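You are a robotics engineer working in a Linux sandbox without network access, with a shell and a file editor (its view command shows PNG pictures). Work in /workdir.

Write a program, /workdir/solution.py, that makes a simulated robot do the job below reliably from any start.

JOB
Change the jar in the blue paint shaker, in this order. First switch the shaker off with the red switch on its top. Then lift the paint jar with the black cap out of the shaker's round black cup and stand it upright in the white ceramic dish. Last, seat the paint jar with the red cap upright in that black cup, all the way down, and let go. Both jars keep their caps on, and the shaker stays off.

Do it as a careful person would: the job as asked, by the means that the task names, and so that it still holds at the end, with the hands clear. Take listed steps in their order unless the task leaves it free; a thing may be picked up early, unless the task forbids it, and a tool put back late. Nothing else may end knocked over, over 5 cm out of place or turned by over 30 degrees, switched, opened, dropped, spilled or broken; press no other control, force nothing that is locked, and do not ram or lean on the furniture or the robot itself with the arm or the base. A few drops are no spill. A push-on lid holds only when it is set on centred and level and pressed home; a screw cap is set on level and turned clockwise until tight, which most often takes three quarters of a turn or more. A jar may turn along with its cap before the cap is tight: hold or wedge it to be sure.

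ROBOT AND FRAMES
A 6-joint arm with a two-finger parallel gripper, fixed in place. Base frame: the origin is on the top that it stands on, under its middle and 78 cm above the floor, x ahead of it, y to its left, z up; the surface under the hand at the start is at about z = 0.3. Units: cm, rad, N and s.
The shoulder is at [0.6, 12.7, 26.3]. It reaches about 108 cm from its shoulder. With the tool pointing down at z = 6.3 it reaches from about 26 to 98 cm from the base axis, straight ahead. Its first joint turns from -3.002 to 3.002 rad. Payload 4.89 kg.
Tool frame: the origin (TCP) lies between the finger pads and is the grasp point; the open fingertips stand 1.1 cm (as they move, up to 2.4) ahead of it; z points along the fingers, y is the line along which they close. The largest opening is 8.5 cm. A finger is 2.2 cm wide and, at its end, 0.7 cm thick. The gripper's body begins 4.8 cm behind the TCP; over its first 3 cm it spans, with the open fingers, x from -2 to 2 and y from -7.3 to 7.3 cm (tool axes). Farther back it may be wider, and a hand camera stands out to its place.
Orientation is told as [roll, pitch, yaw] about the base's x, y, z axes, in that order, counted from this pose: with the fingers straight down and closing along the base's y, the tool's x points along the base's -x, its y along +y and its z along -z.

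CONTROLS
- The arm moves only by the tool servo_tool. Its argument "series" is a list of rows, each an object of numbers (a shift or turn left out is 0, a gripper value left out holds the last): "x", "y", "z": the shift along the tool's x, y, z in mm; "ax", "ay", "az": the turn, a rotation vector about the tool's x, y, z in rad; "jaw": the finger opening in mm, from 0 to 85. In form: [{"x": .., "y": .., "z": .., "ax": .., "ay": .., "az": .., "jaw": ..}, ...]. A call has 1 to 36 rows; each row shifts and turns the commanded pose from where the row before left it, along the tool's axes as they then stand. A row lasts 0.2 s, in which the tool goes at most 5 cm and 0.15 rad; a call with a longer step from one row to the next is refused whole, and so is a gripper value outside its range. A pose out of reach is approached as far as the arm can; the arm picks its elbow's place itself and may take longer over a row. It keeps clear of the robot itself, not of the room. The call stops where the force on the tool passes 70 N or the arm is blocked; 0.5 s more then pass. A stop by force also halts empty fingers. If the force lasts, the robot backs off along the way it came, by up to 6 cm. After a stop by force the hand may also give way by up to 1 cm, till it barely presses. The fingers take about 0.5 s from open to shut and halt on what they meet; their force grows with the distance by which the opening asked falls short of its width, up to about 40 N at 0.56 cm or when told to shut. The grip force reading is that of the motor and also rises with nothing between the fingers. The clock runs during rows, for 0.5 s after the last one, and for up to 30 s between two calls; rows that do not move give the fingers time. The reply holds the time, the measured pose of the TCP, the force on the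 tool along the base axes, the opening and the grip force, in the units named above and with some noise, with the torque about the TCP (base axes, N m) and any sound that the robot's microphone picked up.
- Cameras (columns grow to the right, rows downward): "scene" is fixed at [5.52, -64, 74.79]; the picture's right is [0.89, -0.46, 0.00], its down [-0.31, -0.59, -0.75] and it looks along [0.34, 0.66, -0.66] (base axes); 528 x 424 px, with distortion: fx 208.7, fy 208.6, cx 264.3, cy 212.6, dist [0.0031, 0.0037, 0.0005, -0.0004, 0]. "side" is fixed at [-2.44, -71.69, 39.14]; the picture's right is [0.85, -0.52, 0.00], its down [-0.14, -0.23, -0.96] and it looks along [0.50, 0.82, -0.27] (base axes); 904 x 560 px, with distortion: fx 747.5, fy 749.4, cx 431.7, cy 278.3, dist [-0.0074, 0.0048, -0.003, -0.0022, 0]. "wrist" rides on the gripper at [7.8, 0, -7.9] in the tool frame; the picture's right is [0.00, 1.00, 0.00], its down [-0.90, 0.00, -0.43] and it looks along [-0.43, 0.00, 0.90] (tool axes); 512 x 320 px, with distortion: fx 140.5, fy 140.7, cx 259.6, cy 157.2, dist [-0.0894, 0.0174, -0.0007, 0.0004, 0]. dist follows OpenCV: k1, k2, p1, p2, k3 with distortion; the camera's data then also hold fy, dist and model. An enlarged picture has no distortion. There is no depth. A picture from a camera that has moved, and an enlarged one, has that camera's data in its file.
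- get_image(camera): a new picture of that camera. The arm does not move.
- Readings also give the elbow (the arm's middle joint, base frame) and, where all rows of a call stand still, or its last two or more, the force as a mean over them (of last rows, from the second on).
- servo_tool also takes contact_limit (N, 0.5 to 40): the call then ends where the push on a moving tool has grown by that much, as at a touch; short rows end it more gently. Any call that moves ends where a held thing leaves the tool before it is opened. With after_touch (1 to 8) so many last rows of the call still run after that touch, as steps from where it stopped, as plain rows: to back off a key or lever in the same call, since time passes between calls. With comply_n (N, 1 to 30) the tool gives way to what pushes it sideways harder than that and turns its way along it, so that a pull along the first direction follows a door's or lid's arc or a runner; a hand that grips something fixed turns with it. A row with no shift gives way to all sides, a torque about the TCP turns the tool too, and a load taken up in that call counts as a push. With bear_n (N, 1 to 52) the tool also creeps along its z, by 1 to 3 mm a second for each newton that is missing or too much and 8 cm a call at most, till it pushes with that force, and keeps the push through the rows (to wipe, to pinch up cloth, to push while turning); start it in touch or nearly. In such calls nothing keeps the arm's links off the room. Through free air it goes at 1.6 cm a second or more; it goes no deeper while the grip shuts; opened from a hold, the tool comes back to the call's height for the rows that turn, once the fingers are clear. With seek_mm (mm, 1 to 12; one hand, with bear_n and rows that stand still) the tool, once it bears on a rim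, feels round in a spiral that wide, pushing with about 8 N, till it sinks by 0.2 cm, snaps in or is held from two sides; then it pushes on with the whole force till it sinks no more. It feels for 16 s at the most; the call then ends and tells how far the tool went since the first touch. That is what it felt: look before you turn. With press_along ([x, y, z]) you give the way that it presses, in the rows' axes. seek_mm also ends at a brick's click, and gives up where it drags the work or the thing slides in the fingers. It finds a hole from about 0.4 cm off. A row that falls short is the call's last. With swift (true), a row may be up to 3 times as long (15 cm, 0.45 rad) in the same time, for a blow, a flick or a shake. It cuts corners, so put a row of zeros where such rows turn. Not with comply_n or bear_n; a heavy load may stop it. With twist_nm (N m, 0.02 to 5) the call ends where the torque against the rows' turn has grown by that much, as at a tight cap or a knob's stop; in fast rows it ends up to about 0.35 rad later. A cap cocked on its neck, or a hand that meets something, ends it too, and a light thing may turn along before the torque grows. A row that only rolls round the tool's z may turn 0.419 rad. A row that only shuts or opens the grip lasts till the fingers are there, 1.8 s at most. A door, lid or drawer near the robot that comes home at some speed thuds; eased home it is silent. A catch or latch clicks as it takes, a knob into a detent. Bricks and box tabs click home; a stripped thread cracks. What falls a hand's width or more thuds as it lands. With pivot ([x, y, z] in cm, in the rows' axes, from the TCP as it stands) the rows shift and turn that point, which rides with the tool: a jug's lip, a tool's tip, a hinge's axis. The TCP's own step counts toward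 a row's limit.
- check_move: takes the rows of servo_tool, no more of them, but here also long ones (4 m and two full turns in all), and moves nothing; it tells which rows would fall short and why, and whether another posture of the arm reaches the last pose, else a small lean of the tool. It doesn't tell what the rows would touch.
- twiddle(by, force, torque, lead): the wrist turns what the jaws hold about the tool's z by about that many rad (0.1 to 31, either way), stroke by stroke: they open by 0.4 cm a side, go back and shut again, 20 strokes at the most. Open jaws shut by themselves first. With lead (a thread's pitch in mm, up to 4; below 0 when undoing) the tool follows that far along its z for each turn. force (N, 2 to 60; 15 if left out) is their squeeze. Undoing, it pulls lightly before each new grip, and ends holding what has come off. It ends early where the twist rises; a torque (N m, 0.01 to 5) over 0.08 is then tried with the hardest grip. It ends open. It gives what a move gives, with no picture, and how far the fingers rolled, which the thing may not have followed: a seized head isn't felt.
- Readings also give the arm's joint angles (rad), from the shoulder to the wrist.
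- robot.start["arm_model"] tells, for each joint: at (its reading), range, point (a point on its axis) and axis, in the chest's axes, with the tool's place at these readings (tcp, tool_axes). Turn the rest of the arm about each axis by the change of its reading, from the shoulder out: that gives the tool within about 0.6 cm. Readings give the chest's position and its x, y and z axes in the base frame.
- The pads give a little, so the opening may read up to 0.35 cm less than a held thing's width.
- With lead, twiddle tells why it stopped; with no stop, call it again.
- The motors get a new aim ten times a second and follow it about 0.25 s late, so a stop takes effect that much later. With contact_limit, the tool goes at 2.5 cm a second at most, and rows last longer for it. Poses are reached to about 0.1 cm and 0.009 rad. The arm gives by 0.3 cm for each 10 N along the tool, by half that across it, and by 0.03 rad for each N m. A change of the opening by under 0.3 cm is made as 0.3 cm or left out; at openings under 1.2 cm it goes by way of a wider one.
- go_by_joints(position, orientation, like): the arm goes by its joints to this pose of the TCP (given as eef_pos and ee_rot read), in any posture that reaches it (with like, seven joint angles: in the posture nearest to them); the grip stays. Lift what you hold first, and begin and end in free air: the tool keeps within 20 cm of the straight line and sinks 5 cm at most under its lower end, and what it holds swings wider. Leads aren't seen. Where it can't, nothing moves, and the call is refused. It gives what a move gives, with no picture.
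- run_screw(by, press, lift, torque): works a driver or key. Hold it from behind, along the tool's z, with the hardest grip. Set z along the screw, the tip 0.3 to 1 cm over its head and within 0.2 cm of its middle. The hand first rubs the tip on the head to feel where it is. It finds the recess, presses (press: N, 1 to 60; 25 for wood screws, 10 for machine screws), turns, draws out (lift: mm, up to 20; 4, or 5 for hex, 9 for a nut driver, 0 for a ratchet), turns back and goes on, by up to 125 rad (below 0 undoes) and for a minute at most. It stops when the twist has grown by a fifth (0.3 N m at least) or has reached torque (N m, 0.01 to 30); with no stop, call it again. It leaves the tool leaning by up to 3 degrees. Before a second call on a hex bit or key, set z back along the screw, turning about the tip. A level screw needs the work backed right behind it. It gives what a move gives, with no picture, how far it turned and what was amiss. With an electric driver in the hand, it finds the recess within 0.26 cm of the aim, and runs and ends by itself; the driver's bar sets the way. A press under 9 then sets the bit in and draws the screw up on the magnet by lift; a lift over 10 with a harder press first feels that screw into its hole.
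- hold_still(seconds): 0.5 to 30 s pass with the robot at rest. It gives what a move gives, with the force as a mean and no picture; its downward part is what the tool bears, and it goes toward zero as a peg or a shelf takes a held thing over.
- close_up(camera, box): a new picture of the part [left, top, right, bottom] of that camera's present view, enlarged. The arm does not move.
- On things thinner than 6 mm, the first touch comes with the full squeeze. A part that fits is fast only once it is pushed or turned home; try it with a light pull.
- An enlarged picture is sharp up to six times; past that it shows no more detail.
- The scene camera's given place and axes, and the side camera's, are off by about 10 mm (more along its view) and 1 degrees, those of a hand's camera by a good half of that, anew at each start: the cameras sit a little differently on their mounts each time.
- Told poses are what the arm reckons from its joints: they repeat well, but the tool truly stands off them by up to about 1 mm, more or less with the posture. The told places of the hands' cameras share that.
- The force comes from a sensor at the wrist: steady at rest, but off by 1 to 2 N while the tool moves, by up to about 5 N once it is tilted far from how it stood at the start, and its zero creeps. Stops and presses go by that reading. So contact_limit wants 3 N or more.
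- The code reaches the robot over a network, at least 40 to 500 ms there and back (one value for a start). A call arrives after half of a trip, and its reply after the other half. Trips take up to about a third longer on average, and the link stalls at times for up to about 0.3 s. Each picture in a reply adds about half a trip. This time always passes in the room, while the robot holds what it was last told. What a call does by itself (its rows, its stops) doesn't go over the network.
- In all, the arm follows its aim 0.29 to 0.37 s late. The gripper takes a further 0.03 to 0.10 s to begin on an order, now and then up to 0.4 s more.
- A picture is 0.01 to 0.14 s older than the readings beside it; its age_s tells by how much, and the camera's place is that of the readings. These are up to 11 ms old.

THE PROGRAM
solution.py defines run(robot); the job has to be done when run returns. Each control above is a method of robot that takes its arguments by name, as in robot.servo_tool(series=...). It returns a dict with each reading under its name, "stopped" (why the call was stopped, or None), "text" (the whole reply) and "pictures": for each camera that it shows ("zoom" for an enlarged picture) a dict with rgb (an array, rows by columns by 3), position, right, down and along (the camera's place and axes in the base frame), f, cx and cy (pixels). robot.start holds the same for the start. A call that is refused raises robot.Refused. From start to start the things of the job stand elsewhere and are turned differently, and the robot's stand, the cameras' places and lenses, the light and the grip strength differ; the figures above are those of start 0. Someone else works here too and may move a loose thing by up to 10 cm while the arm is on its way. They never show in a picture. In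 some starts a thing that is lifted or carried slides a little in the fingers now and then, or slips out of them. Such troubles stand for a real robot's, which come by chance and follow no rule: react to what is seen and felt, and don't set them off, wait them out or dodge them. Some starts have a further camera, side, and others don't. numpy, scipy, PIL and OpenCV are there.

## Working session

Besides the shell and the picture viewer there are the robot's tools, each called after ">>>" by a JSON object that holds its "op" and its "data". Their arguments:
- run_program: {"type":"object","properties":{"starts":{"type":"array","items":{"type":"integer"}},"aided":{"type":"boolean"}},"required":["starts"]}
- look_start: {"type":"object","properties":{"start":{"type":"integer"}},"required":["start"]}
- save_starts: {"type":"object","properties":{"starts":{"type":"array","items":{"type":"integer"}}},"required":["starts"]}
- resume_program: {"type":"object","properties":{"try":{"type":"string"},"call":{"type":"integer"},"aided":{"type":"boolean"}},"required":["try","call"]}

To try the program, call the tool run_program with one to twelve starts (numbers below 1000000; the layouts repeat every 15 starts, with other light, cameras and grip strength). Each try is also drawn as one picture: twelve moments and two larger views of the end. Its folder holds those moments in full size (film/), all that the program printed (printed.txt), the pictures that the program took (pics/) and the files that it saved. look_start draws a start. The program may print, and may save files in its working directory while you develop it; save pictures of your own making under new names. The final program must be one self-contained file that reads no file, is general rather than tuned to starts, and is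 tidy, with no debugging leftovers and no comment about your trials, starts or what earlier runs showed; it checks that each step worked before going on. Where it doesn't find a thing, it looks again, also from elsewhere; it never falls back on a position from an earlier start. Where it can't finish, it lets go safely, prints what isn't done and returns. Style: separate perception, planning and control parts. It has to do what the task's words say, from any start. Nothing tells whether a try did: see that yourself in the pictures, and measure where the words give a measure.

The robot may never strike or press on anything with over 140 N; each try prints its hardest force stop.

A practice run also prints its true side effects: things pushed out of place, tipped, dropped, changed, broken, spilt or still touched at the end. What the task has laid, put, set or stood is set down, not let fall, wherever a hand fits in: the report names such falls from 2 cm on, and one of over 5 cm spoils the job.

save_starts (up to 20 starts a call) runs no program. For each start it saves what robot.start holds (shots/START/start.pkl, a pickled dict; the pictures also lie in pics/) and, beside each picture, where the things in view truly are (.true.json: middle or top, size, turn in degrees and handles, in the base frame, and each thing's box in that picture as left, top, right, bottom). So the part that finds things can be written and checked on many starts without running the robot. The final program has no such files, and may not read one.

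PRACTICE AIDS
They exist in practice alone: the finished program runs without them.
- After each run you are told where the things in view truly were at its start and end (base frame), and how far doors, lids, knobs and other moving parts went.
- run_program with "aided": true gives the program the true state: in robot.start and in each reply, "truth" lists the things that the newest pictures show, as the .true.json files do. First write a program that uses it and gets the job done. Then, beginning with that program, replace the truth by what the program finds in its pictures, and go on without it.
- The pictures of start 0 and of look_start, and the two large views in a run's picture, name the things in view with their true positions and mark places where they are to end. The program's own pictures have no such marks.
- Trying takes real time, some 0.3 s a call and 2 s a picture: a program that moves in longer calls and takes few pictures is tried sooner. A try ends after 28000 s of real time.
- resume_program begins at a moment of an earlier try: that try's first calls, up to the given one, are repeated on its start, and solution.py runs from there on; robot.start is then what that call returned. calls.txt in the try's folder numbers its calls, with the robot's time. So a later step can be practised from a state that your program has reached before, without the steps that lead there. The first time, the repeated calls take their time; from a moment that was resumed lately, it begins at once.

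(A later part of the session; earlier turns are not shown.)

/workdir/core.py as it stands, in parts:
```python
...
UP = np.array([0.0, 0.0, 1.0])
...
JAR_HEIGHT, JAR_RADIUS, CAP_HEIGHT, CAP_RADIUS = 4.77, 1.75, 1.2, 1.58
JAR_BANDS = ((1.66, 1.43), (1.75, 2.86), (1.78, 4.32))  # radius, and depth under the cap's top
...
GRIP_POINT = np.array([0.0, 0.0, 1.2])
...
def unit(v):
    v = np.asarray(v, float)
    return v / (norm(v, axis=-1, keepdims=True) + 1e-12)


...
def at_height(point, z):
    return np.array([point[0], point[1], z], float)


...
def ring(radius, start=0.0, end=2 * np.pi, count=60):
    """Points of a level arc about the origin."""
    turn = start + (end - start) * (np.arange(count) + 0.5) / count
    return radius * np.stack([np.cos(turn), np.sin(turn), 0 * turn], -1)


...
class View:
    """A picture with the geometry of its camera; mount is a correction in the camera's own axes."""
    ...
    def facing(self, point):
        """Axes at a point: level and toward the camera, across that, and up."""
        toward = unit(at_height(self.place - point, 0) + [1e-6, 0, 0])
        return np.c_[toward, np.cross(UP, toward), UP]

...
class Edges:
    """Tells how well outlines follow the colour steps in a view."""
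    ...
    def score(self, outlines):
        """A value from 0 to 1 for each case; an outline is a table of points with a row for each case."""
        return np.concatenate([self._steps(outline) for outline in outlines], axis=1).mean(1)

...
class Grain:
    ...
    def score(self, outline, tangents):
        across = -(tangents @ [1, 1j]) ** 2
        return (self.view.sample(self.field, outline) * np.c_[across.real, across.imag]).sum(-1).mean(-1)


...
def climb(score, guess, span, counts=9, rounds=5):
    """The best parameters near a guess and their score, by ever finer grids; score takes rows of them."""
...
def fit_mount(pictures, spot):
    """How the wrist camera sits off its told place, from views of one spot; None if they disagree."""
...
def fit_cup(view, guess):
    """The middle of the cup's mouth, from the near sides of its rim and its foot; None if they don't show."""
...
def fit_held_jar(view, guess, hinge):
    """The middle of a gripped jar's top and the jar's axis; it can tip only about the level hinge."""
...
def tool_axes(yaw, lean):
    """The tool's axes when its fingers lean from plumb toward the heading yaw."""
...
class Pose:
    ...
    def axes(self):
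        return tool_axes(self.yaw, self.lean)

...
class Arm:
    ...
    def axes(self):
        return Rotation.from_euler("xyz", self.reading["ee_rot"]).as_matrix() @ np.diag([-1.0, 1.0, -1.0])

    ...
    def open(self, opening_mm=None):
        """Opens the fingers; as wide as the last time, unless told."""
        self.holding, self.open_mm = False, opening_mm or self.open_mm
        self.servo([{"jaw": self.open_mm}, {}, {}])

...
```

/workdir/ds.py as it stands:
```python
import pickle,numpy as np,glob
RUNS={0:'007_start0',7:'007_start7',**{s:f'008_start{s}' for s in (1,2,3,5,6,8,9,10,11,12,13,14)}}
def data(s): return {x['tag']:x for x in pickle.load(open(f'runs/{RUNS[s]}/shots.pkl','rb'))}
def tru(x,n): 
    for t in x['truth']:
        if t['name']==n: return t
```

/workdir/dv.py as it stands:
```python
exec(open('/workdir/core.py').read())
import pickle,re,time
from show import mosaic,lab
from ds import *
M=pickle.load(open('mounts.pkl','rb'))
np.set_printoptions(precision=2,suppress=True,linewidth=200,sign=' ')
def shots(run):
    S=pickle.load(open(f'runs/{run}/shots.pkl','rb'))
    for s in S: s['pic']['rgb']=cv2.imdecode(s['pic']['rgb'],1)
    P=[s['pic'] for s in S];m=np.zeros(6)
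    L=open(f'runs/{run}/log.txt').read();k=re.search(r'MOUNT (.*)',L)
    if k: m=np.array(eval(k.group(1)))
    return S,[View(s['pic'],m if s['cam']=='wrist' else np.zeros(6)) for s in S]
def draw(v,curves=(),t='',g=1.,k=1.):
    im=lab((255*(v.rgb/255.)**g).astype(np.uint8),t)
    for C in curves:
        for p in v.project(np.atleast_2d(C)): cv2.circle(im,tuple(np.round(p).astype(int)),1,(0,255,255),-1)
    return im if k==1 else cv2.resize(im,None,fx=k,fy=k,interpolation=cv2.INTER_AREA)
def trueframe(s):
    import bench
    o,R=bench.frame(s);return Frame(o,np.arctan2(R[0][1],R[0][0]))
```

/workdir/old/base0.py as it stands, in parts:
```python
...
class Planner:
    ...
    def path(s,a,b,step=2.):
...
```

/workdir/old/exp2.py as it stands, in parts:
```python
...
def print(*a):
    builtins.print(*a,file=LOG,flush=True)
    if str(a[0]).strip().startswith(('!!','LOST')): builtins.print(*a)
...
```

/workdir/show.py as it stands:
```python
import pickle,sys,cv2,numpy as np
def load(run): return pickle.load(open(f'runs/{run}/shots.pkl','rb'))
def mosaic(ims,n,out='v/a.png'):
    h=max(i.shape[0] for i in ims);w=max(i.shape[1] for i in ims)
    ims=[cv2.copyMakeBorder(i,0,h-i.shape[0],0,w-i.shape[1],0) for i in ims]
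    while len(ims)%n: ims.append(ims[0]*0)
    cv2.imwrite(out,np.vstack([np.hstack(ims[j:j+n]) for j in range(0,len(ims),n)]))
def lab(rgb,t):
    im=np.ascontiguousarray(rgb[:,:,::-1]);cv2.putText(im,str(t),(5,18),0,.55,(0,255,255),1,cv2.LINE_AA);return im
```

>>> {"op": "resume_program", "data": {"try": "021_start105", "call": 84, "aided": true}}

```text
start 105: the program ran to its end; ended at 115 s after 1 calls; force stops 0; side effects: paint red is still touched; picture: runs/023_start105/film.png
truly, at the start (base frame, cm): paint shaker switch middle [74.0, 17.9, 5.1], turned to 14.0 degrees (shut -14.0, open 14.0); black paint jar middle [75.9, 23.6, 7.8], turned 31.0 degrees; thinner dish middle [36.6, -21.7, 1.3], turned -142.0 degrees; red paint jar middle [53.7, -15.5, 2.5], turned -45.0 degrees; shaker well top [75.9, 23.5, 5.6], turned 33.0 degrees; red paint jar cap middle [53.7, -15.5, 4.5], turned -45.0 degrees; rinsing jar middle [75.0, -12.7, 4.3], turned -45.0 degrees; wax tin middle [59.1, -30.0, 0.8], turned -45.0 degrees; rear left wheel middle [41.2, -4.7, 2.5], turned to -0.0 degrees (shut 0.0, open 360.0); mixing cup middle [73.6, -28.3, 2.1], turned -45.0 degrees; pin drill middle [59.7, 4.8, 0.7], turned -45.0 degrees; boom turntable middle [73.2, 3.2, 3.0], turned -45.0 degrees; stirring stick middle [83.7, -2.3, 6.8], turned -41.0 degrees; boom middle [65.7, 10.7, 4.9], turned to 0.0 degrees (shut 0.0, open 45.0); stirring stick middle [84.7, -3.0, 6.6], turned -45.0 degrees; stirring stick middle [85.3, -4.0, 6.8], turned -49.0 degrees
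truly, at the end (base frame, cm): paint shaker switch middle [74.0, 17.9, 5.1], turned to -14.0 degrees (shut -14.0, open 14.0); black paint jar middle [36.3, -21.6, 2.6], turned -104.0 degrees; thinner dish middle [36.6, -21.7, 1.2], turned -142.0 degrees; red paint jar middle [76.1, 23.1, 9.7], turned 121.0 degrees; shaker well top [75.9, 23.5, 5.6], turned 20.0 degrees; red paint jar cap middle [76.1, 23.1, 11.6], turned 121.0 degrees; shaker cup middle [75.9, 23.5, 6.1], turned to 86824.9 degrees (shut 0.0, open 360.0); paint shaker middle [74.5, 22.2, 2.4], turned -45.0 degrees; bench lamp plug middle [90.0, 22.2, 15.0], turned -45.0 degrees; model ladder middle [70.2, 14.4, 0.5], turned -44.0 degrees; bench lamp cord middle [89.6, 18.9, 3.6]; paint shaker cord middle [72.2, 35.9, 3.7]; paint shaker plug middle [73.0, 39.1, 15.0], turned -45.0 degrees; model ladder middle [69.0, 12.5, 0.5], turned -43.0 degrees; boom middle [65.7, 10.7, 4.9], turned to 0.0 degrees (shut 0.0, open 45.0); boom extension middle [62.6, 13.8, 5.0], slid to 0.0 (shut 0.0, open 15.0)
truly, parts that move: paint shaker switch turns from -14 (shut) to 14 (open) degrees: 14 at the start, -14 to 14 on the way, -14 at the end; rear left wheel turns from 0 (shut) to 360 (open) degrees: -0 at the start, -0 to -0 on the way, -0 at the end; boom turns from 0 (shut) to 45 (open) degrees: 0 at the start, 0 to 0 on the way, 0 at the end; shaker cup turns from 0 (shut) to 360 (open) degrees: 69035.4 at the start, 69035.4 to 86825 on the way, 86824.9 at the end; boom extension slides from 0 (shut) to 150 (open) mm: 0 at the start, 0 to 0 on the way, 0 at the end; front left wheel turns from 0 (shut) to 360 (open) degrees: -0 at the start, -0 to -0 on the way, -0 at the end
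time: 114.7
eef_pos: [76.37, 22.86, 12.25]
ee_rot: [-0.003, -0.253, 2.415]
wrist_force: [1.1, -1.0, 0.8]
ft_torque: [0.21, 0.11, -0.03]
opening: 3.35
grasp_force: 34.6
joint angles: [0.072, 0.824, 0.0, 1.216, 1.864, 1.389, -2.36]
elbow: [37.1, 2.89, 55.2]
joints allow a turn about the tool's z of: [5.411, -0.698]
chest position: [0.01, -0.01, 26.3]
chest axes: [[1.0, 0.0, 0.0], [0.0, 1.0, 0.0], [0.0, 0.0, 1.0]]
stopped in row 10: the force on the tool changed by as much as was asked; the commanded pose now lies on the row's line, as far along as the tool got
{'name': 'red paint jar', 'centre': [76.1, 23.1, 9.7], 'size': [3.5, 3.5, 4.4], 'yaw': 121.0, 'tilt': 1, 'foot_top_z': [7.4, 11.9]}
{'name': 'shaker well', 'top': [75.9, 23.5, 5.6], 'size': [3.9, 3.9], 'yaw': 20.0}
{'name': 'red paint jar cap', 'centre': [76.1, 23.1, 11.6], 'size': [3.3, 3.3, 1.2], 'yaw': 121.0, 'tilt': 1, 'foot_top_z': [11.0, 12.3]}
```

>>> {"op": "resume_program", "data": {"try": "021_start105", "call": 86, "aided": true}}

```text
start 105: the program ran to its end; ended at 126 s after 1 calls; force stops 0; side effects: paint red is still touched; paint red/cap is still touched; picture: runs/024_start105/film.png
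truly, at the start (base frame, cm): paint shaker switch middle [74.0, 17.9, 5.1], turned to 14.0 degrees (shut -14.0, open 14.0); black paint jar middle [75.9, 23.6, 7.8], turned 31.0 degrees; thinner dish middle [36.6, -21.7, 1.3], turned -142.0 degrees; red paint jar middle [53.7, -15.5, 2.5], turned -45.0 degrees; shaker well top [75.9, 23.5, 5.6], turned 33.0 degrees; red paint jar cap middle [53.7, -15.5, 4.5], turned -45.0 degrees; rinsing jar middle [75.0, -12.7, 4.3], turned -45.0 degrees; wax tin middle [59.1, -30.0, 0.8], turned -45.0 degrees; rear left wheel middle [41.2, -4.7, 2.5], turned to -0.0 degrees (shut 0.0, open 360.0); mixing cup middle [73.6, -28.3, 2.1], turned -45.0 degrees; pin drill middle [59.7, 4.8, 0.7], turned -45.0 degrees; boom turntable middle [73.2, 3.2, 3.0], turned -45.0 degrees; stirring stick middle [83.7, -2.3, 6.8], turned -41.0 degrees; boom middle [65.7, 10.7, 4.9], turned to 0.0 degrees (shut 0.0, open 45.0); stirring stick middle [84.7, -3.0, 6.6], turned -45.0 degrees; stirring stick middle [85.3, -4.0, 6.8], turned -49.0 degrees
truly, at the end (base frame, cm): paint shaker switch middle [74.0, 17.9, 5.1], turned to -14.0 degrees (shut -14.0, open 14.0); black paint jar middle [36.3, -21.6, 2.6], turned -104.0 degrees; thinner dish middle [36.6, -21.7, 1.2], turned -142.0 degrees; red paint jar middle [76.1, 23.2, 9.0], turned 121.0 degrees; shaker well top [76.0, 23.3, 5.6], turned -5.0 degrees; red paint jar cap middle [76.5, 22.9, 10.9], turned 121.0 degrees; shaker cup middle [76.0, 23.3, 6.1], turned to 86800.5 degrees (shut 0.0, open 360.0); paint shaker middle [74.5, 22.2, 2.4], turned -45.0 degrees; bench lamp plug middle [90.0, 22.2, 15.0], turned -45.0 degrees; model ladder middle [70.2, 14.4, 0.5], turned -44.0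 degrees; bench lamp cord middle [89.6, 18.9, 3.6]; paint shaker cord middle [72.2, 35.9, 3.7]; paint shaker plug middle [73.0, 39.1, 15.0], turned -45.0 degrees; model ladder middle [69.0, 12.5, 0.5], turned -43.0 degrees; boom middle [65.7, 10.7, 4.9], turned to 0.0 degrees (shut 0.0, open 45.0); boom extension middle [62.6, 13.8, 5.0], slid to 0.0 (shut 0.0, open 15.0)
truly, parts that move: paint shaker switch turns from -14 (shut) to 14 (open) degrees: 14 at the start, -14 to 14 on the way, -14 at the end; rear left wheel turns from 0 (shut) to 360 (open) degrees: -0 at the start, -0 to -0 on the way, -0 at the end; boom turns from 0 (shut) to 45 (open) degrees: 0 at the start, 0 to 0 on the way, 0 at the end; shaker cup turns from 0 (shut) to 360 (open) degrees: 86825 at the start, 86800.5 to 86825 on the way, 86800.5 at the end; boom extension slides from 0 (shut) to 150 (open) mm: 0 at the start, 0 to 0 on the way, 0 at the end
time: 125.8
eef_pos: [76.51, 22.81, 11.62]
ee_rot: [0.0, -0.256, 2.405]
wrist_force: [1.5, -1.4, -1.5]
mean force: [1.32, -0.21, 6.58]
ft_torque: [0.13, 0.05, -0.05]
opening: 3.25
grasp_force: 34.7
joint angles: [0.07, 0.834, 0.0, 1.213, 1.869, 1.388, -2.353]
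elbow: [37.39, 2.91, 54.8]
joints allow a turn about the tool's z of: [5.411, -0.698]
the tool went since the first touch: [0.13, -0.06, -0.61]
chest position: [0.01, -0.01, 26.3]
chest axes: [[1.0, 0.0, 0.0], [0.0, 1.0, 0.0], [0.0, 0.0, 1.0]]
stopped in row 2: it sank and bears again, or is held from two sides; the commanded pose is now the measured one
{'name': 'red paint jar', 'centre': [76.1, 23.2, 9.0], 'size': [3.5, 3.5, 4.4], 'yaw': 121.0, 'tilt': 15, 'foot_top_z': [6.4, 11.7]}
{'name': 'shaker well', 'top': [76.0, 23.3, 5.6], 'size': [3.9, 3.9], 'yaw': -5.0}
{'name': 'red paint jar cap', 'centre': [76.5, 22.9, 10.9], 'size': [3.3, 3.3, 1.2], 'yaw': 121.0, 'tilt': 15, 'foot_top_z': [9.8, 12.0]}
```

```bash
cd /workdir; ls runs | tr '\n' ' '; cat > t60.py <<'E'
from dv import *
import glob,os
rows=[]
for d in sorted(glob.glob('runs/0*_start*')):
    if not os.path.exists(d+'/shots.pkl') or int(d[5:8])<8: continue
    L=open(d+'/log.txt').read().split('\n')
    S=None
    for i,l in enumerate(L):
        if l.startswith('# lower_onto 5.6') and L[i-1].strip().startswith('fit_cup'):
            h=[x for x in L[:i] if 'fit_held_jar' in x][-1]; c=L[i-1]
            nh=int(re.search(r'V(\d+)',h).group(1)); nc=int(re.search(r'V(\d+)',c).group(1))
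            if S is None: S=pickle.load(open(d+'/shots.pkl','rb'))
            T={t['name']:t for s in (S[nh],S[nc]) for t in s['truth'] or []}
            if not all(k in T for k in('red paint jar','shaker well','red paint jar cap')): continue
            num=lambda s:np.array([float(x) for x in re.findall(r'-?\d+\.?\d*',s)])
            cup=num(c.split('->')[1]); a=num(h.split('->')[1]); top,ax=a[:3],a[3:]
            foot=top-JAR_HEIGHT*ax
            tj=np.array(T['red paint jar']['centre']);tc=np.array(T['red paint jar cap']['centre']);tw=np.array(T['shaker well']['top'])
            tf=tj+(tj-tc)*0  
            cam=S[nc]['pic']['position']; tow=unit(at_height(cam-cup,0)); acr=np.cross(UP,tow); A=np.c_[tow,acr,UP]
            ttop=T['red paint jar cap']['foot_top_z'][1]
            seek=any('seek' in x or 'since the first touch' in x for x in L[i:i+25])
            e=((foot-(tj+tc)/2)@A)[:2],((cup-tw)@A)[:2]
            rows.append(np.r_[e[0],e[1],e[0]-e[1]])
            print(d[5:],'jar',e[0],'dz %.2f'%(top[2]-ttop),'cup',e[1],'rel',e[0]-e[1],'true off',(((tj+tc)/2-tw)@A)[:2],'tilt',T['red paint jar'].get('tilt'),'op',S[nc]['read']['opening'],'SEEK' if seek else '')
rows=np.array(rows);print(rows.mean(0),rows.std(0),len(rows))
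E
python t60.py
```

```text
003_start4 007_start0 007_start2 007_start7 008_start1 008_start10 008_start11 008_start12 008_start13 008_start14 008_start2 008_start3 008_start5 008_start6 008_start8 008_start9 009_start2 009_start9 010_start2 010_start9 011_start15 011_start16 011_start17 011_start18 011_start19 011_start20 011_start21 011_start22 011_start23 011_start24 011_start25 011_start26 012_start21 013_start27 013_start28 013_start29 013_start30 013_start32 013_start36 013_start37 013_start39 013_start40 013_start41 013_start42 013_start44 014_start36 014_start40 015_start39 015_start44 016_start45 016_start46 016_start47 016_start48 017_start45 017_start47 017_start48 017_start52 018_start52 019_start48 019_start52 019_start55 019_start59 020_start55 020_start56 020_start57 020_start62 020_start66 020_start68 021_start100 021_start101 021_start102 021_start103 021_start104 021_start105 021_start106 021_start107 022_start105 023_start105 024_start105 013_start27 jar [-0.27 -0.02] dz -0.05 cup [-0.2  -0.04] rel [-0.08  0.01] true off [ 0.11 -0.02] tilt 0 op 3.25 
013_start28 jar [-0.33  0.11] dz -0.13 cup [-0.11  0.02] rel [-0.22  0.09] true off [ 0.18 -0.09] tilt 0 op 3.23 SEEK
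013_start29 jar [-0.11 -0.12] dz -0.09 cup [-0.01 -0.07] rel [-0.1  -0.05] true off [ 0.06  0.08] tilt 1 op 3.26 
013_start30 jar [-0.01 -0.09] dz -0.05 cup [-0.01 -0.16] rel [-0.01  0.07] true off [-0.02 -0.11] tilt 1 op 3.24 
013_start32 jar [-0.03  0.19] dz -0.01 cup [-0.06  0.17] rel [ 0.03  0.02] true off [-0.1  -0.05] tilt 1 op 3.24 
013_start37 jar [ 0.09 -0.07] dz -0.12 cup [ 0.2  0. ] rel [-0.11 -0.07] true off [ 0.1   0.03] tilt 0 op 3.2 
013_start40 jar [-0.17 -0.14] dz -0.12 cup [ 0.04 -0.08] rel [-0.21 -0.06] true off [ 0.2   0.01] tilt 0 op 3.23 
013_start42 jar [-0.3   0.04] dz -0.05 cup [-0.16 -0.03] rel [-0.14  0.07] true off [ 0.07 -0.07] tilt 0 op 3.2 
013_start44 jar [-0.15 -0.18] dz 0.02 cup [ 0.01 -0.15] rel [-0.16 -0.03] true off [ 0.1  0. ] tilt 1 op 3.24 
016_start46 jar [-0.2   0.17] dz -0.13 cup [ 0.    0.07] rel [-0.21  0.09] true off [ 0.14 -0.03] tilt 1 op 3.18 
017_start45 jar [-0.13  0.09] dz -0.12 cup [-0.03  0.04] rel [-0.11  0.05] true off [ 0.1  -0.04] tilt 1 op 3.21 
017_start47 jar [-0.24  0.02] dz -0.08 cup [-0.14  0.03] rel [-0.11 -0.02] true off [ 0.1  -0.03] tilt 1 op 3.26 
019_start48 jar [-0.22 -0.01] dz -0.11 cup [-0.16 -0.02] rel [-0.06  0.02] true off [ 0.  0.] tilt 1 op 3.2 
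019_start52 jar [-0.18 -0.12] dz -0.01 cup [-0.15 -0.11] rel [-0.03 -0.01] true off [ 0.05  0.02] tilt 1 op 3.23 
019_start59 jar [-0.06  0.14] dz -0.04 cup [ 0.05  0.13] rel [-0.11  0.01] true off [ 0.13  0.06] tilt 0 op 3.25 
020_start55 jar [-0.17  0.16] dz -0.01 cup [ 0.   0.1] rel [-0.18  0.06] true off [ 0.19 -0.06] tilt 0 op 3.19 
020_start56 jar [-0.28 -0.12] dz -0.02 cup [-0.25 -0.05] rel [-0.04 -0.07] true off [ 0.04  0.1 ] tilt 1 op 3.23 
020_start57 jar [ 0.15 -0.  ] dz -0.12 cup [ 0.28  0.02] rel [-0.13 -0.03] true off [ 0.18  0.02] tilt 1 op 3.24 SEEK
020_start62 jar [-0.15 -0.03] dz -0.10 cup [-0.1  -0.02] rel [-0.05 -0.  ] true off [ 0.01  0.05] tilt 1 op 3.24 
020_start66 jar [-0.14  0.05] dz -0.13 cup [ 0.03  0.04] rel [-0.17  0.01] true off [ 0.14 -0.01] tilt 1 op 3.24 
020_start68 jar [ 0.02 -0.07] dz -0.03 cup [ 0.12 -0.07] rel [-0.1  0. ] true off [ 0.08  0.07] tilt 0 op 3.19 
022_start105 jar [-0.28 -0.02] dz -0.38 cup [-0.1  -0.07] rel [-0.18  0.05] true off [ 0.21 -0.08] tilt 1 op 3.2 SEEK
[-0.14 -0.   -0.03 -0.01 -0.11  0.01] [ 0.12  0.11  0.13  0.08  0.07  0.05] 22
```

```bash
cd /workdir; cat src/a_head.py src/b_see.py src/c_plan.py src/d_act.py > core.py; cat > t61.py <<'E'
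from dv import *
import glob,os,sys
num=lambda s:np.array([float(x) for x in re.findall(r'-?\d+\.?\d*',s)])
for d in sorted(glob.glob('runs/0*_start*')):
    if not os.path.exists(d+'/shots.pkl') or int(d[5:8])<13: continue
    L=open(d+'/log.txt').read().split('\n')
    S=pickle.load(open(d+'/shots.pkl','rb'))
    out=[]
    for l in L:
        m=re.match(r'\s+fit_cap V(\d+) (\w+) .* 1 1.2 -> \[(.*)\]',l)
        if not m: continue
        s=S[int(m.group(1))];T={t['name']:t for t in s['truth'] or []};k=m.group(2)+' paint jar cap'
        if k not in T or T[k].get('tilt',0)>3: continue
        t=np.r_[T[k]['centre'][:2],T[k]['foot_top_z'][1]];e=num(m.group(3))-t
        r=t-s['pic']['position'];out.append('%s%2.0f:%5.2f'%(m.group(2)[0],norm(r),e@unit(r)))
    print(d[5:],re.search(r'MOUNT (.*)','\n'.join(L)).group(1) if 'MOUNT' in '\n'.join(L) else '',' '.join(out[:10]))
E
python t61.py | cut -c1-220
```

```text
013_start27 [-0.57959, 0.53982, -0.14637, 0.01125, -0.00078, -0.00531] b14:-0.12 b14:-0.11 b12: 0.08 b18:-0.47 r18:-0.18 r14:-0.11 r12:-0.04 r13:-0.01
013_start28 [-0.31258, 0.20312, -0.54559, 0.00157, -0.00138, 0.00034] b14:-0.01 b14: 0.04 b11:-0.10 b18: 0.15 r19:-0.12 r14:-0.03 r12: 0.12 r13:-0.11
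013_start29 [0.80466, 0.12798, 0.04878, -0.00104, -0.00921, -0.00717] b14:-0.16 b14:-0.14 b12: 0.10 b18:-0.51 r18:-0.17 r14:-0.22 r12:-0.10 r13:-0.09
013_start30 [-0.01293, -0.06547, 0.01285, -0.00342, -0.00073, 0.0029] b14:-0.13 b14:-0.03 b12:-0.01 b18:-0.55 r18:-0.06 r14:-0.10 r12: 0.01 r13:-0.20
013_start32 [0.0284, -0.57575, 1.35043, 0.0123, -0.00027, 0.01226] b14:-0.25 b14:-0.26 b12: 0.09 b18:-0.65 r18:-0.27 r14:-0.12 r12:-0.09 r13:-0.16
013_start36 [0.58496, 0.11773, -0.38096, 0.00274, -0.00342, 0.01048] 
013_start37 [0.53912, 0.48284, -0.97576, 0.00174, -0.00344, 0.00551] b14:-0.40 b14:-0.37 b12:-0.36 b18:-0.62 r18:-0.27 r14:-0.20 r12:-0.10 r14:-0.44
013_start39 [0.64, -0.70352, 0.05157, -0.00728, -0.00147, 0.00355] 
013_start40 [0.17677, -0.47463, -0.48625, 0.00572, -0.00704, 0.01006] b14:-0.03 b14:-0.07 b12: 0.26 b18:-0.55 r18:-0.12 r14: 0.07 r11: 0.12 r13:-0.14
013_start41 [-0.69734, -0.8, -0.41853, -0.00467, -0.0026, 0.0063] b14:-0.50 b14:-0.40 b12:-0.31 b18:-0.29 r18:-0.30 r14:-0.26 r12:-0.23
013_start42 [0.22241, 0.02021, -0.21507, 0.00252, 0.00596, -0.00209] b14:-0.01 b14:-0.09 b11:-0.04 b18:-0.48 r19:-0.14 r14:-0.14 r12:-0.05 r13:-0.05
013_start44 [-0.14631, 0.2247, -0.41019, 0.00512, -0.00297, -0.00384] b14:-0.14 b14:-0.16 b12: 0.15 b18:-0.44 r18:-0.17 r14: 0.02 r11: 0.12 r13:-0.24
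014_start36 [0.50992, 0.08076, -0.56401, 0.00193, -0.00052, 0.01175] b14:-0.10 b14:-0.15 b12:-0.03 r19:-0.04 r14: 0.00 r12: 0.01
014_start40 [0.26545, -0.39248, -0.56867, 0.00677, -0.00966, 0.00892] b14:-0.22 b14:-0.15 b12: 0.19 r18:-0.23 r14:-0.00 r11: 0.02
015_start39 [0.60422, -0.56572, 0.08944, -0.00474, -0.00067, 0.00377] b14: 0.24 b14: 0.26 b11: 0.18 b18: 0.08 b14: 0.28 b11: 0.29 b18: 0.19 b13: 0.36 b11: 0.29 b18: 0.18
015_start44 [-0.17457, 0.15005, -0.43856, 0.00374, -0.00225, -0.00397] b14:-0.20 b14:-0.24 b12: 0.09 b18:-0.59 b14:-0.11 b12:-0.11 b18:-0.06 b14:-0.07 b12:-0.05 b19:-0.21
016_start45 [-0.41704, -0.43637, 1.17481, 0.00624, 0.00126, 0.00175] b14:-0.03 b14: 0.04 b12: 0.18
016_start46 [-0.13586, -0.28775, 0.41213, 0.00449, 0.00402, 0.00426] b14:-0.16 b14:-0.12 b12: 0.04 b18:-0.43 b14: 0.11 b11: 0.07 b18:-0.41 r18:-0.07 r14: 0.07 r11: 0.09
016_start47 [-0.19157, 0.15432, -0.15368, 0.0082, 0.00122, 0.00487] b14:-0.11 b14:-0.11 b12: 0.27
016_start48 [-0.48814, -0.00156, 1.07008, -0.00096, 0.00855, -0.00167] b14:-0.00 b14:-0.02 b11: 0.08
017_start45 [-0.49529, -0.44109, 1.14039, 0.00671, 0.00283, 0.00142] b14:-0.18 b14:-0.05 b12: 0.06 b18:-0.14 b14: 0.06 b11: 0.12 b18:-0.09 r18:-0.03 r14: 0.04 r11: 0.14
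017_start47 [-0.13308, 0.20645, -0.2177, 0.00928, -0.00087, 0.00401] b14:-0.09 b14:-0.23 b12:-0.05 b18:-0.69 b14:-0.02 b12: 0.07 b18:-0.66 r19:-0.29 r14:-0.20 r12:-0.21
017_start48 [-0.46056, 0.047, 1.1148, -0.00033, 0.00825, -0.00216] b14:-0.02 b14: 0.01 b11: 0.14
017_start52 [-0.04971, -0.37658, 0.59454, -0.00366, -0.00088, 0.01396] b14:-0.18 b14:-0.20 b12:-0.03
019_start48 [-0.46402, 0.09286, 1.11698, 0.0015, 0.00989, -0.00626] b14: 0.01 b14:-0.00 b11: 0.01 b18:-0.05 b14:-0.05 b12:-0.06 b18: 0.06 r19:-0.12 r14:-0.10 r12: 0.00
019_start52 [-0.07405, -0.36803, 0.58911, -0.0047, -0.00011, 0.01363] b14:-0.15 b14:-0.14 b12:-0.06 b18:-0.27 b14:-0.20 b12:-0.20 b18:-0.55 r18:-0.22 r14:-0.21 r12:-0.18
019_start55 [0.61727, -0.08596, -0.14203, -0.0056, -0.0029, -0.00996] b14:-0.22 b14:-0.19 b12:-0.04
019_start59 [-0.12828, 0.28362, -0.72053, 0.00468, -0.00543, -0.00674] b14:-0.21 b14:-0.22 b12:-0.12 b14:-0.31 b14:-0.30 b12:-0.35 b18:-0.60 r18:-0.34 r14:-0.34 r12:-0.21
020_start55 [0.53111, -0.0139, -0.16857, -0.00508, 0.00108, -0.01489] b14:-0.17 b14:-0.20 b12:-0.22 b18:-0.28 b14:-0.09 b12:-0.06 b18:-0.67 r18:-0.30 r14:-0.36 r12:-0.23
020_start56 [-0.93614, 0.01621, -0.14925, 0.00427, 9e-05, 0.00385] b14:-0.10 b14: 0.05 b11: 0.18 b18:-0.18 b14:-0.13 b12:-0.10 b18:-0.44 r19:-0.17 r14:-0.15 r12:-0.05
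020_start57 [-0.10886, 0.08434, -0.63687, -0.00495, -0.00278, -0.00074] b14:-0.31 b14:-0.24 b12:-0.23 b18:-0.25 b14:-0.13 b12:-0.13 b18:-0.69 r18:-0.17 r14:-0.14 r12:-0.09
020_start62 [-0.05475, 0.91976, 0.01195, 0.0071, -0.00287, 0.00077] b14:-0.07 b14:-0.06 b12: 0.03 b18:-0.17 b14:-0.17 b12:-0.15 b18:-0.49 r18:-0.06 r14:-0.08 r12: 0.15
020_start66 [-0.33014, 0.05775, -0.45987, 0.00716, -0.00669, -0.00653] b15:-0.12 b14:-0.07 b12: 0.09 b18:-0.06 b14:-0.03 b12: 0.03 b18:-0.43 r18:-0.04 r14:-0.00 r12: 0.13
020_start68 [0.26154, -0.06291, -0.11664, 0.0112, -0.00339, -0.00232] b15:-0.37 b14:-0.37 b12:-0.21 b18:-0.10 b14:-0.11 b12:-0.07 b18: 0.05 r18:-0.23 r14:-0.13 r12:-0.12
022_start105 [-0.40637, -0.04808, -0.69708, 0.00026, 0.00392, 0.00488] b14: 0.27 b13: 0.24 b11: 0.34 b18:-0.14 r19:-0.05 r14:-0.01 r12: 0.01 r13: 0.19
```

```bash
cd /workdir; ls runs/021_start105/pics | grep png | tr '\n' ' '; cat runs/021_start105/pics/098_zoom.json; cat show.py; head -12 runs/022_start105/log.txt | cut -c1-200
```

```text
000_scene.png 000_side.png 000_wrist.png 001_wrist.png 002_zoom.png 003_scene.png 004_zoom.png 005_zoom.png 006_zoom.png 007_side.png 008_zoom.png 009_zoom.png 014_zoom.png 018_zoom.png 021_zoom.png 025_zoom.png 026_wrist.png 027_zoom.png 028_wrist.png 029_zoom.png 032_wrist.png 033_zoom.png 042_zoom.png 044_zoom.png 047_zoom.png 049_zoom.png 053_zoom.png 055_zoom.png 062_wrist.png 063_zoom.png 064_zoom.png 066_zoom.png 067_zoom.png 075_wrist.png 076_zoom.png 077_zoom.png 079_zoom.png 083_zoom.png 086_zoom.png 093_wrist.png 094_zoom.png 095_zoom.png 096_zoom.png 098_zoom.png 099_zoom.png 101_zoom.png 107_zoom.png 108_zoom.png 111_zoom.png 113_zoom.png 115_zoom.png {"position": [83.29, 16.55, 19.75], "right": [-0.6644, -0.7474, 0.0005], "down": [-0.5729, 0.5096, 0.6419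], "along": [-0.4801, 0.4262, -0.7667], "f": 418.1, "cx": 246.5, "cy": 90.4, "age_s": 0.048}import pickle,sys,cv2,numpy as np
def load(run): return pickle.load(open(f'runs/{run}/shots.pkl','rb'))
def mosaic(ims,n,out='v/a.png'):
    h=max(i.shape[0] for i in ims);w=max(i.shape[1] for i in ims)
    ims=[cv2.copyMakeBorder(i,0,h-i.shape[0],0,w-i.shape[1],0) for i in ims]
    while len(ims)%n: ims.append(ims[0]*0)
    cv2.imwrite(out,np.vstack([np.hstack(ims[j:j+n]) for j in range(0,len(ims),n)]))
def lab(rgb,t):
    im=np.ascontiguousarray(rgb[:,:,::-1]);cv2.putText(im,str(t),(5,18),0,.55,(0,255,255),1,cv2.LINE_AA);return im
# attempt find the way about the bench .
# survey
# first_sight_of_shaker
    blobs V0 arr 5.5 [0. 0. 4.] 100 -> [[ 73.25  21.     4.  ] [ 49.88 -25.75   4.  ] [ 49.88 -24.38   4.  ] [ 76.     1.75   4.  ]]
    fit_shaker V1 [73.25 21.    4.  ] (-3.14, 3.14) -> (F(75.01 22.42 45.4°), 0.746)
    blobs V2 arr 5.5 [0. 0. 4.] 100 -> [[ 3.12 30.62  4.  ] [70.5  22.38  4.  ] [ 8.62 63.62  4.  ] [52.62 89.75  4.  ]]
    fit_shaker V3 [ 3.12 30.62  4.  ] (-3.14, 3.14) -> (F(0.54 31.45 -113.4°), 0)
    fit_shaker V4 [70.5  22.38  4.  ] (-3.14, 3.14) -> (F(73.04 22.91 44.0°), 0.649)
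    blobs V5 arr 5.5 [0. 0. 4.] 100 -> [[ 12.75  93.88   4.  ] [ 73.25  22.38   4.  ] [ 44.38 -28.5    4.  ] [ 44.38 -29.88   4.  ]]
    fit_shaker V6 [12.75 93.88  4.  ] (-3.14, 3.14) -> (F(14.73 89.96 -67.7°), 0)
    fit_shaker V7 [73.25 22.38  4.  ] (-3.14, 3.14) -> (F(75.94 25.35 44.8°), 0.465)
# calibrate
```

```bash
cd /workdir; cat > t62.py <<'E'
from dv import *
import json
def pic(run,n):
    j=json.load(open(f'runs/{run}/pics/{n}_zoom.json'));j={k:np.array(v) if isinstance(v,list) else v for k,v in j.items()}
    j['rgb']=cv2.imread(f'runs/{run}/pics/{n}_zoom.png')[:,:,::-1];return j
def held_curves(v,top,axis):
    R=Rotation.align_vectors([axis],[UP])[0].as_matrix();A=v.facing(top)
    return [top+ring(CAP_RADIUS)@R.T]+[top+(ring(r,-1.2,1.2,20)-d*UP)@A.T@R.T for r,d in JAR_BANDS]
if __name__=='__main__':
    r='021_start105'
    P=[pic(r,n) for n in('014','018','021','025')]
    v=View(P[1]);spot=v.place+v.axes@np.r_[(v.size/2-v.middle)/v.focal,1]*1
    ray=spot-v.place;spot=v.place+ray*(0.2-v.place[2])/ray[2]
    m=fit_mount(P,spot);print(m.round(4).tolist())
    ims=[]
    v=View(pic(r,'098'),m)
    guess=np.array([76.37,22.86,13.94])+tool_axes(2.415,.253)@GRIP_POINT+.8*UP
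    top,ax=fit_held_jar(v,guess,np.array([-.66,-.75,0]));print(guess,top,ax,'true',[76.1,23.1,12.25+1.69])
    ims.append(draw(v,held_curves(v,top,ax),'fail',.6,2))
    v=View(pic(r,'099'),m);c=fit_cup(v,np.array([75.7,23.4,7.7]));print(c,'true 75.9,23.5')
    ims.append(draw(v,[c+ring(2.33),c+ring(1.95)],'cup',.6,2))
    S,V=shots('022_start105');v=V[41];top,ax=fit_held_jar(v,np.array([76.02,23.31,13.67]),np.array([-.66,-.75,0]));print(top,ax,[t for t in S[41]['truth'] if 'red' in t['name']])
    ims.append(draw(v,held_curves(v,top,ax),'022',.6,2))
    v=V[42];c=fit_cup(v,np.array([75.7,23.4,7.7]));print(c)
    ims.append(draw(v,[c+ring(2.33),c+ring(1.95)],'cup',.6,2))
    mosaic(ims,2)
E
python t62.py
```

```text
[-0.2244, -0.042, -0.6777, 0.0004, -0.0002, 0.0036]
[ 76.15  23.06  13.58] [ 75.82  23.24  13.57] [ 0. -0.  1.] true [76.1, 23.1, 13.94]
[ 75.79  23.45   7.7 ] true 75.9,23.5
[ 75.79  23.56  13.43] [-0.  0.  1.] [{'name': 'red paint jar', 'centre': [76.0, 23.4, 11.2], 'size': [3.5, 3.5, 4.4], 'yaw': 111.0, 'tilt': 1, 'foot_top_z': [8.9, 13.4]}, {'name': 'red paint jar cap', 'centre': [76.0, 23.4, 13.1], 'size': [3.3, 3.3, 1.2], 'yaw': 111.0, 'tilt': 1, 'foot_top_z': [12.5, 13.8]}]
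[ 75.77  23.62   7.7 ]
```

View /workdir/v/a.png

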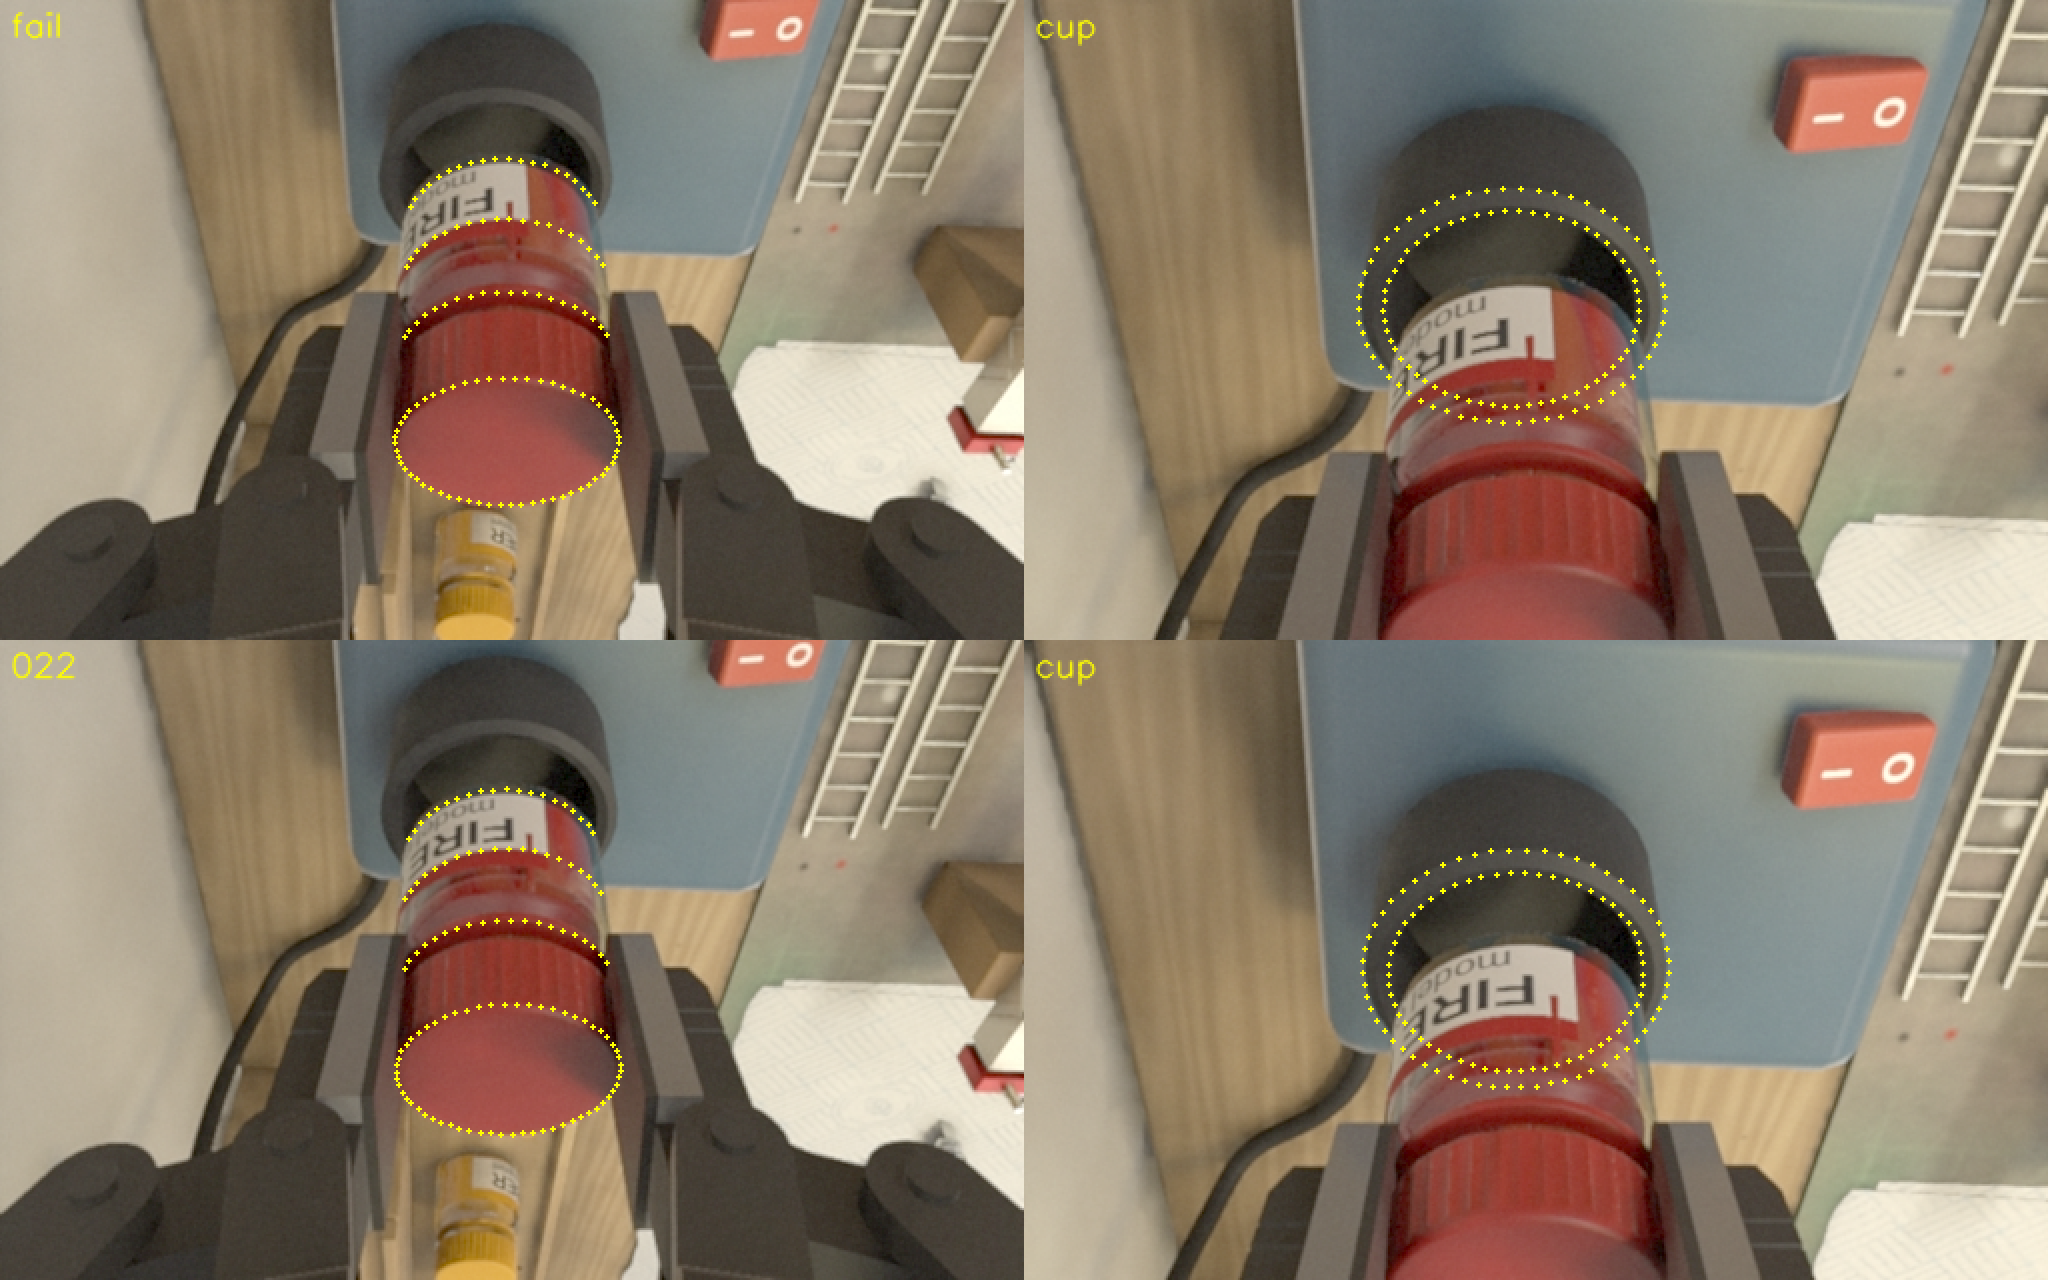

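```bash
cd /workdir; cat > t63.py <<'E'
# collect seating cases into one pickle
from dv import *
import glob,os
num=lambda s:np.array([float(x) for x in re.findall(r'-?\d+\.?\d*',s)])
C=[]
for d in sorted(glob.glob('runs/0*_start*')):
    if not os.path.exists(d+'/shots.pkl') or int(d[5:8])<11: continue
    txt=open(d+'/log.txt').read();L=txt.split('\n')
    if 'MOUNT' not in txt: continue
    S,V=shots(d[5:])
    for i,l in enumerate(L):
        m=re.match(r'\s+fit_cup V(\d+) \[(.*)\] -> (.*)',l)
        if not m: continue
        n=int(m.group(1));T={t['name']:t for t in S[n]['truth'] or []}
        c=dict(run=d[5:],n=n,v=V[n],guess=num(m.group(2)),old=num(m.group(3)),T=T,kind='still')
        for l2 in L[i-2:i]:
            h=re.match(r'\s+fit_held_jar V(\d+) \[(.*)\] \[(.*)\] -> (.*)',l2)
            if h: c.update(kind='held',hv=V[int(h.group(1))],hguess=num(h.group(2)),hinge=num(h.group(3)),hold=num(h.group(4)),hT={t['name']:t for t in S[int(h.group(1))]['truth'] or []})
        if L[i+1].startswith('# check_stands'):
            h=re.match(r'\s+fit_cap V(\d+) red \[(.*)\] 1 1.2 -> (.*)',L[i+2])
            if h: c.update(kind='seated',hv=V[int(h.group(1))],hguess=num(h.group(2)),hold=num(h.group(3)))
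        if L[i+1].startswith('# bring_foot'): c['kind']='high'
        C.append(c)
pickle.dump([{k:(v.__dict__ if isinstance(v,View) else v) for k,v in c.items()} for c in C],open('cups.pkl','wb'))
import collections;print(collections.Counter(c['kind'] for c in C))
E
python t63.py; cat > t64.py <<'E'
from dv import *
def mkv(d):
    v=View.__new__(View);v.__dict__=d;return v
C=pickle.load(open('cups.pkl','rb'))
for c in C:
    for k in('v','hv'):
        if k in c:c[k]=mkv(c[k])
def fit_cup2(view, guess,R=2.33,Ri=1.95,foot=2.37):
    axes, edges = view.facing(guess), Edges(view, 1.2)
    arcs = [(ring(radius, -half, half, count) - drop * UP) @ axes.T for radius, drop, half, count in
            ((R, 0, 1.9, 40), (Ri, 0, 1.5, 30), (R, foot, 1.3, 30))]
    sc=lambda rows: edges.score([arc + rows[:, None] for arc in arcs])
    best, fit = climb(sc, guess, (0.7, 0.7, 0), 29,2)
    axes[:, 2] = (view.place - best) / (view.place - best)[2]
    sh,fit=climb(lambda rows: sc(best+rows@axes.T),(0,0,0),(0.1,0.1,0.7),(7,7,9),5)
    return best+axes@sh,fit
if __name__=='__main__':
    R=[]
    for c in C:
        if c['kind']!='held' or 'shaker well' not in c['T'] or 'red paint jar cap' not in c['hT']: continue
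        p,fit=fit_cup2(c['v'],c['guess']);A=c['v'].facing(p)
        tw=np.r_[c['T']['shaker well']['top'][:2],7.7];tj=(np.array(c['hT']['red paint jar']['centre'])+c['hT']['red paint jar cap']['centre'])/2;tj[2]=c['hT']['red paint jar cap']['foot_top_z'][1]
        ej=(c['hold'][:3]-tj)@A;ec=(p-tw)@A;eo=(c['old']-tw)@A
        R.append(np.r_[ej-ec,ej-eo]);print(c['run'],'jar',ej,'cup',ec,'rel new',ej-ec,'old',(ej-eo)[:2],'%.2f'%fit)
    R=np.array(R);print(R.mean(0),R.std(0),abs(R-R.mean(0)).max(0))
E
python t64.py
```

```text
Counter({'still': 246, 'high': 32, 'seated': 32, 'held': 31})
013_start27 jar [-0.53  0.06 -1.95] cup [-0.2  -0.04  0.  ] rel new [-0.32  0.09 -1.95] old [-0.33  0.09] 0.70
013_start27 jar [-0.19  0.01 -0.04] cup [-0.18 -0.04 -0.03] rel new [-0.01  0.05 -0.01] old [-0.02  0.05] 0.70
013_start27 jar [-0.21 -0.   -0.05] cup [-0.18 -0.03  0.03] rel new [-0.03  0.02 -0.08] old [-0.01  0.02] 0.70
013_start28 jar [-0.22  0.11 -0.13] cup [-0.14  0.03 -0.05] rel new [-0.08  0.09 -0.08] old [-0.11  0.09] 0.70
013_start29 jar [-0.1  -0.13 -0.09] cup [-0.01 -0.08 -0.01] rel new [-0.09 -0.05 -0.08] old [-0.1  -0.06] 0.70
013_start30 jar [-0.01 -0.12 -0.08] cup [-0.06 -0.15 -0.09] rel new [ 0.06  0.03  0.01] old [-0.    0.03] 0.70
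013_start30 jar [ 0.05 -0.08 -0.05] cup [-0.02 -0.15 -0.01] rel new [ 0.07  0.07 -0.04] old [ 0.06  0.08] 0.71
013_start32 jar [-0.03  0.19 -0.01] cup [ 0.03  0.17  0.17] rel new [-0.07  0.02 -0.18] old [ 0.03  0.02] 0.73
013_start37 jar [ 0.13 -0.04 -0.12] cup [ 0.25  0.02  0.1 ] rel new [-0.12 -0.06 -0.22] old [-0.06 -0.06] 0.72
013_start40 jar [-0.07 -0.13 -0.12] cup [ 0.01 -0.07 -0.05] rel new [-0.08 -0.06 -0.07] old [-0.12 -0.06] 0.71
013_start42 jar [-0.27 -0.   -0.05] cup [-0.15 -0.04  0.02] rel new [-0.12  0.03 -0.07] old [-0.11  0.03] 0.69
013_start44 jar [-0.06 -0.17  0.02] cup [ 0.04 -0.14  0.06] rel new [-0.09 -0.03 -0.04] old [-0.07 -0.02] 0.69
016_start46 jar [-0.06  0.14 -0.07] cup [-0.04  0.06 -0.07] rel new [-0.02  0.08  0.  ] old [-0.06  0.08] 0.68
016_start46 jar [-0.09  0.18 -0.13] cup [ 0.    0.07  0.  ] rel new [-0.1   0.11 -0.13] old [-0.1   0.11] 0.69
017_start45 jar [-0.06  0.09 -0.12] cup [-0.06  0.04 -0.09] rel new [ 0.    0.05 -0.03] old [-0.04  0.05] 0.69
017_start47 jar [-0.14  0.04 -0.08] cup [-0.09  0.04  0.08] rel new [-0.05 -0.01 -0.16] old [ 0.  0.] 0.71
019_start48 jar [-0.22  0.   -0.11] cup [-0.16 -0.01  0.01] rel new [-0.06  0.02 -0.12] old [-0.05  0.02] 0.68
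019_start52 jar [-0.13 -0.11 -0.01] cup [-0.08 -0.11  0.14] rel new [-0.05  0.01 -0.15] old [ 0.02  0.01] 0.72
019_start59 jar [-0.01  0.12 -0.04] cup [ 0.08  0.13  0.07] rel new [-0.09 -0.01 -0.11] old [-0.07 -0.01] 0.71
020_start55 jar [-0.12  0.21 -0.02] cup [-0.01  0.12  0.02] rel new [-0.12  0.08 -0.04] old [-0.1   0.09] 0.71
020_start55 jar [-0.13  0.19 -0.09] cup [ 0.01  0.09  0.07] rel new [-0.14  0.09 -0.16] old [-0.1  0.1] 0.70
020_start55 jar [-0.08  0.18 -0.01] cup [ 0.    0.11  0.02] rel new [-0.08  0.07 -0.03] old [-0.07  0.07] 0.70
020_start56 jar [-0.26 -0.07 -0.02] cup [-0.26 -0.03 -0.02] rel new [ 0.01 -0.04  0.  ] old [-0.01 -0.04] 0.67
020_start57 jar [ 0.22 -0.01 -0.12] cup [ 0.26  0.02 -0.04] rel new [-0.04 -0.03 -0.08] old [-0.07 -0.03] 0.66
020_start62 jar [-0.11 -0.01 -0.16] cup [-0.1   0.01 -0.06] rel new [-0.01 -0.01 -0.1 ] old [-0.05 -0.02] 0.71
020_start62 jar [-0.12 -0.05 -0.17] cup [-0.14 -0.   -0.09] rel new [ 0.02 -0.05 -0.08] old [-0.03 -0.05] 0.72
020_start62 jar [-0.11 -0.04 -0.2 ] cup [-0.12 -0.02 -0.04] rel new [ 0.01 -0.02 -0.16] old [-0.01 -0.02] 0.71
020_start66 jar [-0.03  0.01 -0.13] cup [-0.05  0.04 -0.15] rel new [ 0.02 -0.03  0.02] old [-0.07 -0.03] 0.69
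020_start68 jar [ 0.09 -0.07 -0.03] cup [ 0.13 -0.06  0.01] rel new [-0.04 -0.01 -0.04] old [-0.04 -0.01] 0.70
022_start105 jar [-0.32  0.07 -0.39] cup [-0.29 -0.05 -0.32] rel new [-0.03  0.12 -0.07] old [-0.22  0.12] 0.69
022_start105 jar [-0.28 -0.   -0.38] cup [-0.29 -0.07 -0.31] rel new [ 0.01  0.06 -0.07] old [-0.18  0.06] 0.68
[-0.05  0.02 -0.14 -0.07  0.02 -0.16] [ 0.07  0.05  0.34  0.08  0.05  0.34] [ 0.27  0.09  1.81  0.26  0.1   1.79]
```

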